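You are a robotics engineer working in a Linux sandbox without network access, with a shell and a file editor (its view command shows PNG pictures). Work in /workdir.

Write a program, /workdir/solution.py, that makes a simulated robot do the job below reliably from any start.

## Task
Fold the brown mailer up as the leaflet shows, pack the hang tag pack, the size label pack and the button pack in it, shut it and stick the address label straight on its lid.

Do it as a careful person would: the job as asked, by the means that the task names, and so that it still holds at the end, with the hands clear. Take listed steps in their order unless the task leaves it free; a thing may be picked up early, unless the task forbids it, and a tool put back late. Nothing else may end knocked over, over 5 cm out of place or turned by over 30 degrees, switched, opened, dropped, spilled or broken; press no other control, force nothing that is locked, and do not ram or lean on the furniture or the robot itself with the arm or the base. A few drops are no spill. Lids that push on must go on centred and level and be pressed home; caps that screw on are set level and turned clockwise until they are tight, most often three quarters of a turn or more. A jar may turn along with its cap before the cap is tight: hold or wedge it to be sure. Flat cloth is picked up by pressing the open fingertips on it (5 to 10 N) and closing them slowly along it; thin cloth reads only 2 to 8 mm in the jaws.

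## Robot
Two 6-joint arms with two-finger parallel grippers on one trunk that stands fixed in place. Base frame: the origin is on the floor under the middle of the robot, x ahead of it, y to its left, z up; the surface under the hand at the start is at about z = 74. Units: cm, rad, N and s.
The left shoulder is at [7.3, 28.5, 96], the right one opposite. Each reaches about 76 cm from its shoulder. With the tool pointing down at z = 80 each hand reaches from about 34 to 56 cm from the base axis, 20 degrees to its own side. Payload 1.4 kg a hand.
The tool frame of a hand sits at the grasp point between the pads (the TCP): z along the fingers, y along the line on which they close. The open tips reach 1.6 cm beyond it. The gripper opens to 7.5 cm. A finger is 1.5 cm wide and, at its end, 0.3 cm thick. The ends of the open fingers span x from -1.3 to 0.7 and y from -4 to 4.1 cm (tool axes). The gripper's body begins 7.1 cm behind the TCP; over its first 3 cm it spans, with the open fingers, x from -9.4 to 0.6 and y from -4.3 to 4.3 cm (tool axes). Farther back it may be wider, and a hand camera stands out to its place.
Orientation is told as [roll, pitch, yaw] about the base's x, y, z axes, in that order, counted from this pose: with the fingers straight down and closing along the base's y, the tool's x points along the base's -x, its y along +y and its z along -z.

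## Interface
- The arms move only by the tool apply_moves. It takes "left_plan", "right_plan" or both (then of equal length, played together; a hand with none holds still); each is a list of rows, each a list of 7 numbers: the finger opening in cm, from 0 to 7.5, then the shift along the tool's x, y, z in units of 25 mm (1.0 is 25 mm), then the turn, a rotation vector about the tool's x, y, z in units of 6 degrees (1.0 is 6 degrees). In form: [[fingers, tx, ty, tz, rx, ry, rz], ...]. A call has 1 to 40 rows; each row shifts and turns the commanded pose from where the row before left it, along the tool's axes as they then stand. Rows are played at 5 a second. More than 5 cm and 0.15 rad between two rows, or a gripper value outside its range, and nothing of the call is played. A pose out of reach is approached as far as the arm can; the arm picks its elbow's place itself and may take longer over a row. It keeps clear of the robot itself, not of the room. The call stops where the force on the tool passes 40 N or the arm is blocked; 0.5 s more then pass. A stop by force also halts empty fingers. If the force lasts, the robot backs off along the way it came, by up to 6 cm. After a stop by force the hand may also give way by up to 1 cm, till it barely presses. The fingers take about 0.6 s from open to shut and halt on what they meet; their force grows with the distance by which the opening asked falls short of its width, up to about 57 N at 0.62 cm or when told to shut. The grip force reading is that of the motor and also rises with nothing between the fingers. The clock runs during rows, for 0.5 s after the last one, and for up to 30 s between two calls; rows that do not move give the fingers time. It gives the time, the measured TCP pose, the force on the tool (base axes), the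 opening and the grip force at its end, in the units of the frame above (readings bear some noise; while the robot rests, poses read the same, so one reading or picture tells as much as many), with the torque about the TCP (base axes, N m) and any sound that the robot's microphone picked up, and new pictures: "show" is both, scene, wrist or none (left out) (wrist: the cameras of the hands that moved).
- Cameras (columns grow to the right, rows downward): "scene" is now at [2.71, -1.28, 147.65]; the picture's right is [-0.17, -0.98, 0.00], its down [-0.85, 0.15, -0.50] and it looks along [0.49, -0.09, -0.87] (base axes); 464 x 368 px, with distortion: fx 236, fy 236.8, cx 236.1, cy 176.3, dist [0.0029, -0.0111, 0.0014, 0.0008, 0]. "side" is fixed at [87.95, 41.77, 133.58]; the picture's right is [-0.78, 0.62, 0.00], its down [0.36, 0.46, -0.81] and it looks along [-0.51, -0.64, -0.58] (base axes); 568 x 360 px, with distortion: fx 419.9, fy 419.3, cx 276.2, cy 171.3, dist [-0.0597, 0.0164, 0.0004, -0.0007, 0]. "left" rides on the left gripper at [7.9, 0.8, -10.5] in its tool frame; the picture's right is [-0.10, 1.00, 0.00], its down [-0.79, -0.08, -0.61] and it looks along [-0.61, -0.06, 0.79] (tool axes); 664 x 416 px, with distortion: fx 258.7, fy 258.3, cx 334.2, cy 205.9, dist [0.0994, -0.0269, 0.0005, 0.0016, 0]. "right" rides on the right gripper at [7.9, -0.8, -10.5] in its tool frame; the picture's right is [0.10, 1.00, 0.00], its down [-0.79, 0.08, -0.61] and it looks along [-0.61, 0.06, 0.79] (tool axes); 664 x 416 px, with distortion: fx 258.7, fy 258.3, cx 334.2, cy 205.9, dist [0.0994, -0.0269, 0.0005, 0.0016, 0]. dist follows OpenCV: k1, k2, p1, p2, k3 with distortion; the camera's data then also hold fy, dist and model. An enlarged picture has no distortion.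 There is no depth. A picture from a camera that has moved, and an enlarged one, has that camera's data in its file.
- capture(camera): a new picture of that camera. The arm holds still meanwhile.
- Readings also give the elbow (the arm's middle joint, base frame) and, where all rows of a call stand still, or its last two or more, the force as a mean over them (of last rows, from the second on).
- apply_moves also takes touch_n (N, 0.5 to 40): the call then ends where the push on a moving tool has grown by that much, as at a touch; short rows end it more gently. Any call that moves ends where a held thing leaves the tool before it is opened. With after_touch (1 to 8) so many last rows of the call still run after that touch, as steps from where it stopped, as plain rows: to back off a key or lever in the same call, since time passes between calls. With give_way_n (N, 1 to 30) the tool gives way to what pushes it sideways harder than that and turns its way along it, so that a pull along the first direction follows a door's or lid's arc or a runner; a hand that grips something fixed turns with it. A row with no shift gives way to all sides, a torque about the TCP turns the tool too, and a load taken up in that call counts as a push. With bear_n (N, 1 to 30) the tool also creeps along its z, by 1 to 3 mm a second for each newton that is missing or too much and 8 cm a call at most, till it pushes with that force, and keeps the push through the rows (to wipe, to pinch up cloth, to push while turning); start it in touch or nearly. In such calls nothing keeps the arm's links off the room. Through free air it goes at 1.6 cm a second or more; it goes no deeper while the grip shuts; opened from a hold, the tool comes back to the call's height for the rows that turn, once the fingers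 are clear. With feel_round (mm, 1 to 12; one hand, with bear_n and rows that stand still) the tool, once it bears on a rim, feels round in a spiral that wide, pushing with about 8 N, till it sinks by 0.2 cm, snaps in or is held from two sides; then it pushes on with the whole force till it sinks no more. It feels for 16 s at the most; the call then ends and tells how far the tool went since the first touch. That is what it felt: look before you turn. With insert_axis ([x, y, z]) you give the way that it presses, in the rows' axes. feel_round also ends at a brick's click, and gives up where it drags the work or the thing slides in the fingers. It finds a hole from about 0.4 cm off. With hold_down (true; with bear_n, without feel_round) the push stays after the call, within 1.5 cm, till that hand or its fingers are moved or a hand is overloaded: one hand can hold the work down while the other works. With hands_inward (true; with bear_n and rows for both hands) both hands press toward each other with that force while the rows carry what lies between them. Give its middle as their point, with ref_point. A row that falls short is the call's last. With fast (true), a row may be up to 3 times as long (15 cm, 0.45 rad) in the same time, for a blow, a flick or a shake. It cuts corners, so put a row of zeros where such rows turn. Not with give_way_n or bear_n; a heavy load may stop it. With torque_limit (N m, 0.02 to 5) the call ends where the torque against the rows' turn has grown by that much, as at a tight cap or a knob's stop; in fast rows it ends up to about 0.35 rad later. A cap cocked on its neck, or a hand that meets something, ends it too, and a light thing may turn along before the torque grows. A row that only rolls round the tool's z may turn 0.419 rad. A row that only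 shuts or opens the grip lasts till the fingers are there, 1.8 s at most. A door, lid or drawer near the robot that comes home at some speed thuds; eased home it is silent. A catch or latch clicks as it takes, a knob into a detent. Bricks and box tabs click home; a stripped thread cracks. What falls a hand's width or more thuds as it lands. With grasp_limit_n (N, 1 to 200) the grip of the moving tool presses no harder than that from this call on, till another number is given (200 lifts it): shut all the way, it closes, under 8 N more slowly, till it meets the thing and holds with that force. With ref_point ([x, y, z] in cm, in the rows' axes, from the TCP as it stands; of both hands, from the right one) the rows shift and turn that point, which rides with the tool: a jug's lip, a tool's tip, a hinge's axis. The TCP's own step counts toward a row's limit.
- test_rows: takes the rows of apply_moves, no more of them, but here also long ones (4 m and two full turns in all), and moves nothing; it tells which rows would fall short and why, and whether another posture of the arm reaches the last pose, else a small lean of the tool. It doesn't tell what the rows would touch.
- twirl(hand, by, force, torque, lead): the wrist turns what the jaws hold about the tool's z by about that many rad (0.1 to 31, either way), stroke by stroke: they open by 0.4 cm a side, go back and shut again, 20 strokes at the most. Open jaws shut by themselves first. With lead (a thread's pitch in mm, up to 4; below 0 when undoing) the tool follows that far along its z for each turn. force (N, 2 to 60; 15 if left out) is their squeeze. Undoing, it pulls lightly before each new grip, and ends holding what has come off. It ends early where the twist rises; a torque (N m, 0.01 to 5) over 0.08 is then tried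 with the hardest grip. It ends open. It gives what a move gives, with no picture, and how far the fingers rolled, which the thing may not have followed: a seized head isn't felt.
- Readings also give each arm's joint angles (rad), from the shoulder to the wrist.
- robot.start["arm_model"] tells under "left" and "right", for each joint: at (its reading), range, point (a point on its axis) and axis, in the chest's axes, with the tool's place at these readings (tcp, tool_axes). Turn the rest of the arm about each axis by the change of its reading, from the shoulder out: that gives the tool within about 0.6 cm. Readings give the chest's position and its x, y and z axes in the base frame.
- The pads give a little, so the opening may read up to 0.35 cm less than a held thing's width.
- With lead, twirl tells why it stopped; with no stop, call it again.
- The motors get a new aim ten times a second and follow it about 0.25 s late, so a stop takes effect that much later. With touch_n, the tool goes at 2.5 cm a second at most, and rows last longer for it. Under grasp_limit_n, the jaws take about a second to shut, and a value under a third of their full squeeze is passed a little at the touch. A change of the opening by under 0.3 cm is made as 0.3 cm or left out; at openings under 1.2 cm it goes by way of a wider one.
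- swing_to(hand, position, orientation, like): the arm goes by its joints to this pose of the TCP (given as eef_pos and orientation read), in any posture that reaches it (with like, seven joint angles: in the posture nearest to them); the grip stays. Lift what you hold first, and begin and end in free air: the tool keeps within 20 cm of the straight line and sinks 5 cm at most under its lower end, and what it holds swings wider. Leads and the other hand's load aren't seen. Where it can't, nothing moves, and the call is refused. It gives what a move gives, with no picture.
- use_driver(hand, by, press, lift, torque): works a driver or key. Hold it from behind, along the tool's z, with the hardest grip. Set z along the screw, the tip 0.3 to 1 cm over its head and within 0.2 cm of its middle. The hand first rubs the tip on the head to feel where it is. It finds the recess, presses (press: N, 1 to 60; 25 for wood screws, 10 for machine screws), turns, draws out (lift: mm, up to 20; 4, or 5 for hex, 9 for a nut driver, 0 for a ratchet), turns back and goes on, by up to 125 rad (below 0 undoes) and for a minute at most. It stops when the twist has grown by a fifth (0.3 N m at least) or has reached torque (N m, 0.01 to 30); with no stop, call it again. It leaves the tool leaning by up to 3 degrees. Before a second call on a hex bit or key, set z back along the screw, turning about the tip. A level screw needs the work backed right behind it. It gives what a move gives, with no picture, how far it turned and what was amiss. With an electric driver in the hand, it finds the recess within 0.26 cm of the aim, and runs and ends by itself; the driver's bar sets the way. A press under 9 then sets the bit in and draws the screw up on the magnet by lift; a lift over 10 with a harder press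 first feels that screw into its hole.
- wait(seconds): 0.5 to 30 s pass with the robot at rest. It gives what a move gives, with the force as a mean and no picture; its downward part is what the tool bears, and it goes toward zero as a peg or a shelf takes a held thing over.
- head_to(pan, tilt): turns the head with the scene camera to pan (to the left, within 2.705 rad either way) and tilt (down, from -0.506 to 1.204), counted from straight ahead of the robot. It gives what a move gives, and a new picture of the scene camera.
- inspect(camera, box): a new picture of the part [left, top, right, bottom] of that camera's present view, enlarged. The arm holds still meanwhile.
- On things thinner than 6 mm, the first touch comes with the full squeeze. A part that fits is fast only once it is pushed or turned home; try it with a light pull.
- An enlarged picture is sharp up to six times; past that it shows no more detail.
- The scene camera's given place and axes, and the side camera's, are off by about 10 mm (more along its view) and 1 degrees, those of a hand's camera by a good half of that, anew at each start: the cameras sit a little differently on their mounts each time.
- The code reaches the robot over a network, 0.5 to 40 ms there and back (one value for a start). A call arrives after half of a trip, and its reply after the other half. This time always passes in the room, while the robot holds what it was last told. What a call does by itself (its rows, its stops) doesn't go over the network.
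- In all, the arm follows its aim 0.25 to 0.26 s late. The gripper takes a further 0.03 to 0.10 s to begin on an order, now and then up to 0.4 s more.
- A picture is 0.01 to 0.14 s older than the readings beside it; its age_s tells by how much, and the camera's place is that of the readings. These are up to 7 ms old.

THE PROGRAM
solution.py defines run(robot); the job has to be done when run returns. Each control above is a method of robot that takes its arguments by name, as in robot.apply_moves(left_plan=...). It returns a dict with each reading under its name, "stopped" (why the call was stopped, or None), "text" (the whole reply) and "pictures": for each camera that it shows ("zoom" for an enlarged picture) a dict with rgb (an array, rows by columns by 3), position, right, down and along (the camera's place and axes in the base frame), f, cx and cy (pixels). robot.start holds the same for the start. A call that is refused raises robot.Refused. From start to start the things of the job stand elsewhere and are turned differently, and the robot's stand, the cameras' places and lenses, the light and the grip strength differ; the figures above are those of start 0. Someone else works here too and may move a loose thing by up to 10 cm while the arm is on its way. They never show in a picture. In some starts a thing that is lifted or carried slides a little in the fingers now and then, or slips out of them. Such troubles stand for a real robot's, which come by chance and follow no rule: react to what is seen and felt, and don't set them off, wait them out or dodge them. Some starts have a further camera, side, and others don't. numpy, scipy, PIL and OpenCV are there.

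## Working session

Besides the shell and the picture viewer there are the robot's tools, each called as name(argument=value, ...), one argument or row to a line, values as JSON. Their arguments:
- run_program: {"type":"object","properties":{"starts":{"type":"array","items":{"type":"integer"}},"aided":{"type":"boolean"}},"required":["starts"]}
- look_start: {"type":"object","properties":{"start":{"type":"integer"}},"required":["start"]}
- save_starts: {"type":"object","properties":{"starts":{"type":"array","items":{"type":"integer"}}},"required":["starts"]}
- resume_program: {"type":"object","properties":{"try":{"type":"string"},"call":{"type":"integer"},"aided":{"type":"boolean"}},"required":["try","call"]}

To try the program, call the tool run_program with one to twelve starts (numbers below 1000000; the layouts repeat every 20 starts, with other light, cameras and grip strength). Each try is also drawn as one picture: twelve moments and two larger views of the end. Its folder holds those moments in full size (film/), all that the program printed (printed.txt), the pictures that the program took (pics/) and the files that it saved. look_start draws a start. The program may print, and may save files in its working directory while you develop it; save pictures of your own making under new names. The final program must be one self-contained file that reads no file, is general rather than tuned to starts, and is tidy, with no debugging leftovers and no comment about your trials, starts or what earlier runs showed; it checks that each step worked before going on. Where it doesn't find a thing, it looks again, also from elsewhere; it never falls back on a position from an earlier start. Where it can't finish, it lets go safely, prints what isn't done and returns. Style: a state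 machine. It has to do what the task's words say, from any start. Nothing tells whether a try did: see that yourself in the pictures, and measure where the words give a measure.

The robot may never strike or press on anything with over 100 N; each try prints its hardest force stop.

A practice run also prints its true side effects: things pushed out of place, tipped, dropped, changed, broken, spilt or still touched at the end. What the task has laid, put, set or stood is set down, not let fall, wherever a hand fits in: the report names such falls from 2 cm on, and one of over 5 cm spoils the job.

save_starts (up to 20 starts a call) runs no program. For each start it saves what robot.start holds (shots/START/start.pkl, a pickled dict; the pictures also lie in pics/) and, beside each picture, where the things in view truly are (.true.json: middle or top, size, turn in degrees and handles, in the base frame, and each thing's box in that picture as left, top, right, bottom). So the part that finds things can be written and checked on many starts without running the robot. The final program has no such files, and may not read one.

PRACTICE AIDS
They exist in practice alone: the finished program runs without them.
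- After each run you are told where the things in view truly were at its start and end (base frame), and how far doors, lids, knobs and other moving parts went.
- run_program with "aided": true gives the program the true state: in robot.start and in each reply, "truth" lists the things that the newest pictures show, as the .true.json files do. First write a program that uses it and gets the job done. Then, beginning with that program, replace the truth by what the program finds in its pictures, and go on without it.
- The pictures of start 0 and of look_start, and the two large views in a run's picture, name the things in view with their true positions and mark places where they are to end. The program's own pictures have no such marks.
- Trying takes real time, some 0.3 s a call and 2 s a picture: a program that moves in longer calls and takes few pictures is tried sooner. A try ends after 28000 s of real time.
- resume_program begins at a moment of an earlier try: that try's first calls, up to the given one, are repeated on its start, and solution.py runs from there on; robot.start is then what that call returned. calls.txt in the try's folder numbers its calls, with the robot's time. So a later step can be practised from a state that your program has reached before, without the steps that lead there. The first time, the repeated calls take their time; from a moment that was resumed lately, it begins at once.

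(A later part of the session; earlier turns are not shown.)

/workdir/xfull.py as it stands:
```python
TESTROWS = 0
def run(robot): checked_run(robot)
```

```bash
cd /workdir && ls && wc -l p1_core.py p2_see.py p2b_track.py p3_bench.py p4_fold.py p5_job.py aid.py xfull.py && cat b.sh sl.sh
```

```text
Z.pkl
__pycache__
aid.py
b.sh
bounds.py
chk.py
ck2.py
design.py
dev.py
dry.py
e1.py
e2.py
e3.py
e4.py
e5.py
e6.py
gen.py
geom.py
kin.py
lg.py
lg2.py
lib.py
mk.sh
mon.py
off.py
old
outl.pkl
p1_core.py
p2_see.py
p2b_track.py
p3_bench.py
p4_fold.py
p5_job.py
pics
poses.py
runs
s12.py
shots
sil.py
sl.sh
solution.py
start0
t.py
t1.py
t10.py
t11.py
t12.py
t13.py
t14.py
t2.py
t3.py
t4.py
t5.py
t6.py
t7.py
t8.py
t9.py
tab.py
topv.py
v
v0.py
v1.py
x.py
x2.py
x_gather.py
x_roll.py
xfull.py
xp.py
   357 p1_core.py
   404 p2_see.py
   195 p2b_track.py
   277 p3_bench.py
   426 p4_fold.py
   556 p5_job.py
   123 aid.py
     2 xfull.py
  2340 total
#!/bin/bash
# b.sh exp.py [RUN call]...
cd /workdir; cat p1_core.py p2_see.py p2b_track.py p3_bench.py p4_fold.py p5_job.py dev.py aid.py $1 > solution.py; shift
echo "CKPT=[]" >> solution.py
while [ -n "$1" ]; do d=$(ls -d runs/$1* | tail -1); read n st c < <(grep "^$2 " $d/ck.txt | tail -1); echo "CKPT+=['$c']" >> solution.py; echo "try $(basename $d) call $n $st"; shift 2; done
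python3 -m py_compile solution.py
#!/bin/bash
# compact TR log
for d in runs/$1*; do echo == $d; sed -e ':a;N;$!ba;s/\n *tab/ tab/g' $d/log.txt | sed -e 's/box \[[^]]*\] //; s/  */ /g; s/; the commanded pose is now the measured one//' | cut -c1-${2:-190} | tail -n ${3:-60}; done
```

```bash
cd /workdir && cat p1_core.py
```

```text
"""Fold a roll-end mailer, put three packs in it, shut it and stick the address label on its lid.

Lengths are in cm and angles in degrees, except for joint angles and rotation vectors (rad).
The mailer's own frame has its origin on the table under the middle of the base, u towards the
back wall, v to the left and z up.
"""
import re
from collections import Counter
from enum import Enum
from itertools import product
from typing import NamedTuple

import cv2
import numpy as np
from scipy.spatial import cKDTree
from scipy.spatial.transform import Rotation

TABLE = 74.0
PLATFORM_FRONT, PLATFORM_TOP = 15.5, 86.3        # the robot's own shoulder platform
SIDE = {"left": 1, "right": -1}
OTHER = {"left": "right", "right": "left"}
TIP = np.array([0.0, 0.0, 1.6])          # middle of the fingers' ends, in the tool frame
CORNER = np.array([0.6, 0.0, 1.6])       # their corner on the camera's side, where the fingers are straight
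PALM = np.array([0.65, 0.0, -6.2])
UP = np.array([0.0, 0.0, 1.0])
FREE = np.zeros(3)


class Trouble(Exception):
    """A step did not work."""


# ---------------------------------------------------------------- geometry

def vec(*x):
    return np.array(x, float)


def unit(v):
    return np.asarray(v, float) / np.linalg.norm(v)


def rot(w):
    return cv2.Rodrigues(np.asarray(w, float))[0]


def rotvec(R):
    return Rotation.from_matrix(R).as_rotvec()


def cos_sin(deg):
    return np.cos(np.radians(deg)), np.sin(np.radians(deg))


def wrap(deg, period=360.0):
    return (deg + period / 2) % period - period / 2


def yawed(deg):
    return rot(vec(0, 0, np.radians(deg)))


def ahead(deg):
    """Leans a downward tool so that its tip leads towards +x."""
    return rot(vec(0, -np.radians(deg), 0))


def leftward(deg):
    """Leans a downward tool so that its tip leads towards +y."""
    return rot(vec(np.radians(deg), 0, 0))


def down(camera):
    """The tool pointing down, with its camera side facing this compass direction."""
    return yawed(camera) @ np.diag([1.0, -1.0, -1.0])


def tool(h, forward, inward, camera):
    """A tool attitude told for the left hand and mirrored for the right one; inward leans the tip towards the other hand."""
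    return ahead(forward) @ leftward(-SIDE[h] * inward) @ down(SIDE[h] * camera)


def block(centre, yaw, size, spacing=np.inf):
    """The corners of an upright block, or a grid of points that fills it."""
    grid = np.meshgrid(*[np.linspace(-s / 2, s / 2, int(s / spacing) + 2) for s in size])
    return centre + np.stack(grid, -1).reshape(-1, 3) @ yawed(yaw).T


def slopes(f, x, step):
    """A function's value and its derivatives, by central differences."""
    return f(x), np.stack([(f(x + d) - f(x - d)) / (2 * d.sum()) for d in np.diag(step)], 1)


def robust_fit(linearised, start, spread, scales, noise=0.4):
    """Gauss-Newton with a shrinking outlier scale and a Gaussian prior round the start."""
    x = np.array(start, float)
    prior = np.diag(1 / np.asarray(spread, float) ** 2)
    for scale in scales:
        e, J = linearised(x)
        w = 1 / (1 + (e / scale) ** 2) ** 2 / max(noise, 2 * scale) ** 2
        x -= np.linalg.solve(J.T @ (J * w[:, None]) + prior, J.T @ (w * e) + prior @ (x - start))
    return x


def through_pose(residual, pose_of, x):
    """Linearises a residual that depends on x only by way of a camera pose."""
    p, R = pose_of(x)
    e, by_pose = slopes(lambda d: residual(p + d[:3], rot(d[3:]) @ R), np.zeros(6), [0.06] * 3 + [0.002] * 3)
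    moved = [pose_of(x + d) for d in np.eye(len(x)) * 1e-4]
    return e, by_pose @ np.array([np.r_[p1 - p, (R1 @ R.T)[[2, 0, 1], [1, 2, 0]]] for p1, R1 in moved]).T / 1e-4


# ---------------------------------------------------------------- arms

class Arm:
    """One arm's kinematics, with the errors between its motors' readings and its true pose.

    errors: six joint offsets, sag of elbow and wrist, scale of two wrist joints, a shift and a tilt
    of the whole arm, and the shift and turn of the hand camera on its mount.
    """
    JOINTS = [0, 1, 3, 4, 5, 6]
    STIFFNESS = vec(7000, 7500, 7500, 1400, 1100, 1100)      # N cm / rad
    SPREAD = np.r_[np.radians([1.5, 1.0, 1.0, 3.5, 3.5, 3.5, 0.12, 0.25, 0.5, 0.4]), [3.0] * 3, np.radians([1.0] * 2),
                   [0.5] * 3, np.radians([1.2] * 3)]
    USUAL = np.r_[np.radians([0, 0, 0, 0, 0, 0, 0.45, -0.25]), np.zeros(13)]
    # Spheres (x, y, z, radius) that cover a finger, tip first, and the rest of the hand.
    FINGER = np.array([(0, 0.1, 1.1, 0.55), (-0.7, 0.3, -0.4, 1.1), (-0.3, 0.8, -2.5, 1.0), (-2.8, 0.8, -2.5, 1.1),
                       (-0.5, 1.4, -5.3, 1.4), (-4.2, 1.4, -5.2, 1.5), (-8, 1.4, -6.4, 1.5)])
    HAND = np.array([(-1, 3, -8, 1.8), (-1, -3, -8, 1.8), (-7.6, 3, -8, 1.8), (-7.6, -3, -8, 1.8), (-4.4, 0, -9.5, 3.1),
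                     (-4.4, 0, -13, 3.1), (-4.4, 0, -16.6, 3.6), (-8.3, 0, -10, 1.5), (8.6, 0, -11.6, 2.1), (4, 0, -11.8, 0.8)])

    def __init__(self, model, chest):
        self.zero = vec(*model["at"])[self.JOINTS]
        self.limits = np.array(model["range"], float)[self.JOINTS]
        self.points = np.array(model["point"], float)[self.JOINTS] + chest
        self.axes = np.array([unit(model["axis"][j]) for j in self.JOINTS])
        self.tcp = vec(*model["tcp"]) + chest
        self.tool = Rotation.from_matrix(np.array(model["tool_axes"]).T).as_matrix()
        self.errors = np.zeros(len(self.SPREAD))

    def chain(self, q):
        """Tool place and axes, and each joint's point and axis, for an arm without errors."""
        R, t, points, axes = np.eye(3), np.zeros(3), [], []
        for point, axis, angle in zip(self.points, self.axes, q - self.zero):
            points.append(R @ point + t)
            axes.append(R @ axis)
            R = R @ rot(axis * angle)
            t = points[-1] - R @ point
        return R @ self.tcp + t, R @ self.tool, np.array(points), np.array(axes)

    def bend(self, q, errors):
        """What the true joint angles have over the motors' ones."""
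        p, R, points, axes = self.chain(q)
        masses = np.array([(points[2] + points[3]) / 2, points[3], points[4], p + R @ vec(-4, 0, -11)])
        load = [np.cross(masses[j - 2:] - points[j], -UP) @ axes[j] @ vec(0.1, 0.04, 0.04, 0.08)[j - 2:] for j in (2, 3)]
        wrist = errors[7] * load[1] + errors[8] * (q[3] - 0.6)
        return errors[:6] + vec(0, 0, errors[6] * load[0], wrist, errors[9] * (q[4] - 1.57), 0)

    def true_chain(self, q, errors):
        p, R, points, axes = self.chain(q + self.bend(q, errors) if errors.any() else q)
        tilt = rot(np.r_[errors[13:15], 0])
        shift = errors[10:13] + self.points[0] - tilt @ self.points[0]
        return tilt @ p + shift, tilt @ R, points @ tilt.T + shift, axes @ tilt.T

    def true_pose(self, q, errors=None):
        return self.true_chain(q, self.errors if errors is None else errors)[:2]

    def spheres(self, q, g, tips=True, errors=None):
        """Centres and radii of spheres that cover the hand and the forearm."""
        p, R, points, axes = self.true_chain(q, self.errors if errors is None else errors)
        finger = self.FINGER[0 if tips else 3:] + (0, g / 2, 0, 0)
        hand = np.vstack([self.HAND, finger, finger * (1, -1, 1, 1)])
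        motor = p + R @ self.HAND[6, :3] - 6.5 * axes[4]
        forearm = np.linspace(points[3], points[2], 5)
        return np.vstack([p + hand[:, :3] @ R.T, motor, forearm]), np.r_[hand[:, 3], 3.6, 4.6, [3.8] * 4]

    def platform_room(self, q):
        """How far the robot reckons an aim to be from its own platform; it holds back one that comes within a centimetre."""
        centres, radii = self.spheres(q, 7.5, errors=0 * self.errors)
        return (np.maximum(centres[:, 0] - PLATFORM_FRONT, centres[:, 2] - PLATFORM_TOP) - radii).min()

    def give_per_newton(self, q, part=TIP):
        """How far each joint's aim has to lead for a force at a part of the tool."""
        p, R, points, axes = self.chain(q)
        return np.cross(axes, p + R @ part - points) / self.STIFFNESS[:, None]

    def solve(self, p, R, seed, errors=None):
        """Motor angles that put the true tool at a pose, and by how far they miss it (cm)."""
        best = None
        for q in (seed, vec(*seed[:3], 0.5, 1.57, 1.2), vec(*seed[:3], 0.5, 1.57, -1.2)):
            for _ in range(40):
                here, turned, points, axes = self.true_chain(q, self.errors if errors is None else errors)
                miss = np.r_[p - here, 20 * rotvec(R @ turned.T)]
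                if np.linalg.norm(miss) < 0.005:
                    return q, 0.0
                J = np.r_[np.cross(axes, here - points).T, 20 * axes.T]
                dq = np.linalg.solve(J.T @ J + np.eye(6), J.T @ miss)
                q = np.clip(q + dq / max(1, np.abs(dq).max() / 0.4), *self.limits.T)
            if best is None or np.linalg.norm(miss) < best[1] - 0.1:
                best = q, np.linalg.norm(miss)
        return best


class Stop(NamedTuple):
    """A true tool pose with the fingers' opening and the force (N) that a part of it is to exert there. None keeps either."""
    p: np.ndarray
    R: np.ndarray
    g: float = None
    push: np.ndarray = FREE
    part: np.ndarray = TIP


class Hands:
    """Moves both tools through stops. The joints are springs: aim = where a hand should be + give, which makes its push."""

    def __init__(self, robot):
        self.robot, self.last = robot, robot.start
        self.arm = {h: Arm(robot.start["arm_model"][h], vec(*robot.start["chest position"])) for h in SIDE}
        self.opening = {h: min(7.5, self.last[h + "_grip_width"]) for h in SIDE}
        self.want, self.give, self.sent, self.clicks, self.moved_last = {}, {}, {}, 0, "right"
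        for h in SIDE:
            self.resync(h)

    def resync(self, h):
        self.want[h], self.give[h], self.sent[h] = self.joints(h), np.zeros(6), self.reading(h)

    def settle(self, h):
        """Counts on from where the hand has got to, under the strain that it now has."""
        q = self.joints(h)
        self.want[h], self.give[h] = q, self.want[h] + self.give[h] - q

    def joints(self, h):
        """The motors' angles, taken from the pose reading, which has less noise than theirs."""
        arm, read = self.arm[h], vec(*self.last[h + "_joint angles"])[Arm.JOINTS]
        q, miss = arm.solve(*self.reading(h), read, 0 * arm.errors)
        return q if miss < 0.05 else read

    def reading(self, h):
        turn = Rotation.from_euler("xyz", self.last[h + "_orientation"]).as_matrix()
        return vec(*self.last[h + "_eef_pos"]), turn @ down(180)

    def pose(self, h):
        return self.arm[h].true_pose(self.joints(h))

    def goal(self, h):
        return self.arm[h].true_pose(self.want[h])

    def width(self, h):
        return self.last[h + "_grip_width"]

    def force(self, h):
        """The force that the tip exerts, by how far the joints give."""
        q = self.joints(h)
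        return np.linalg.lstsq(self.arm[h].give_per_newton(q), self.want[h] + self.give[h] - q, rcond=None)[0]

    def leeway(self, h, stop, margin=0.05):
        """How much nearer to the platform a stop might be; far below zero if the joints, less a margin, do not reach it."""
        arm = self.arm[h]
        q, miss = arm.solve(stop.p, stop.R, self.want[h])
        if miss > 0.05 or np.abs(arm.limits - q[:, None]).min() < margin:
            return -100.0
        return arm.platform_room(q + arm.give_per_newton(q, stop.part) @ stop.push) - 1

    def reaches(self, h, stop, margin=0.05):
        return self.leeway(h, stop, margin) > 0

    def solve(self, h, p, R, seed):
        q, miss = self.arm[h].solve(p, R, seed)
        if miss > 1.0:
            raise Trouble(f"the {h} hand does not reach {np.round(p, 1)}")
        return q

    def move(self, step=2.0, turn=7.0, show="none", options=None, **ways):
        """Straight lines from stop to stop; both hands' lists are played side by side."""
        ways = {h: way if isinstance(way, list) else [way] for h, way in ways.items()}
        tracks = {h: [(self.want[h], self.give[h], self.opening[h])] for h in ways}
        for stops in zip(*ways.values()):
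            legs, count = {}, 1
            for h, (p, R, g, push, part) in zip(ways, stops):
                q, give, opening = tracks[h][-1]
                p0, R0 = self.arm[h].true_pose(q)
                more = 0 * give if push is None else self.arm[h].give_per_newton(self.arm[h].solve(p, R, q)[0], part) @ push - give
                legs[h] = p0, R0, p - p0, rotvec(R0.T @ R), give, more, opening if g is None else g
                need = max(np.linalg.norm(p - p0) / step, np.degrees(np.linalg.norm(legs[h][3])) / turn, abs(more).max() / 0.03)
                count = max(count, int(np.ceil(need - 0.05)))
            for h, (p0, R0, shift, swing, give, more, g) in legs.items():
                for k in np.arange(1, count + 1) / count:
                    tracks[h].append((self.solve(h, p0 + k * shift, R0 @ rot(k * swing), tracks[h][-1][0]), give + k * more, g))
        return self.play(tracks, show, options)

    def swing(self, h, route, g):
        """Goes through free air by the joints, from one set of motor angles to the next."""
        self.play({h: [(self.want[h], self.give[h], g)] + [(q, np.zeros(6), g) for q in route]})
        self.anchor(h)

    def anchor(self, h):
        """Tells the robot a free hand's aim in absolute terms, since it shifts the aim of a hand that was held back."""
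        p, R = self.arm[h].chain(self.want[h])[:2]
        try:
            self.last = self.robot.swing_to(hand=h, position=p.tolist(), like=np.insert(self.want[h], 2, 0).tolist(),
                                            orientation=Rotation.from_matrix(R @ down(180).T).as_euler("xyz").tolist())
        except self.robot.Refused:
            return
        self.sent[h] = p, R
        if self.last["stopped"]:
            self.resync(h)

    def play(self, tracks, show="none", options=None):
        """Has lists of (motor angles, give, opening) played. Card slipping past a finger ends a call; then it goes on."""
        self.moved_last = next(iter(tracks))
        while True:
            aims = {h: (self.want[h], self.give[h], self.opening[h]) for h in SIDE}
            rows, legs = self.rows(tracks)
            for i in range(0, len(legs), 40):
                plans = {h + "_plan": rows[h][i:i + 40] for h in rows}
                self.last = self.robot.apply_moves(show=show if i + 40 >= len(legs) else "none", **plans, **(options or {}))
                self.clicks += self.last["text"].count("click")
                if self.last["stopped"]:
                    break
            else:
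                return self.last
            for h in SIDE:
                self.resync(h)
            if "left the tool" not in self.last["stopped"]:
                raise Trouble(self.last["stopped"])
            reached = legs[i + int(re.search(r"row (\d+)", self.last["stopped"])[1]) - 1]
            left = legs[-1] + 1 - reached
            tracks = {h: [(self.want[h], self.give[h], 0)] + (tracks[h][reached:] if h in tracks else [aims[h]] * left) for h in SIDE}

    def rows(self, tracks):
        """The rows for each hand, and for each row the point of the tracks that it heads for."""
        rows, owners = {h: [] for h in tracks}, []
        for i in range(1, len(next(iter(tracks.values())))):
            count = 1
            while True:
                legs = {h: self.leg(h, track[i - 1], track[i], count) for h, track in tracks.items()}
                if all(np.linalg.norm(row[1:4]) < 1.7 and np.linalg.norm(row[4:]) < 1.4 for leg, _ in legs.values() for row in leg):
                    break
                count += 1
            owners += [i] * count
            for h, (leg, end) in legs.items():
                rows[h] += leg
                self.sent[h], (self.want[h], self.give[h], self.opening[h]) = end, tracks[h][i]
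        return rows, owners

    def leg(self, h, start, end, count):
        rows, (p0, R0) = [], self.sent[h]
        q0, q1 = start[0] + start[1], end[0] + end[1]
        for k in np.arange(1, count + 1) / count:
            p, R = self.arm[h].chain(q0 + k * (q1 - q0))[:2]
            rows.append(np.r_[end[2], R0.T @ (p - p0) / 2.5, np.degrees(rotvec(R0.T @ R)) / 6].tolist())
            p0, R0 = p, R
        return rows, (p0, R0)

    def rest(self, h, g=None, rows=2, show="none", options=None):
        """Stands still, to work the fingers or to let the arm settle."""
        return self.play({h: [(self.want[h], self.give[h], self.opening[h] if g is None else g)] * (rows + 1)}, show, options)
```

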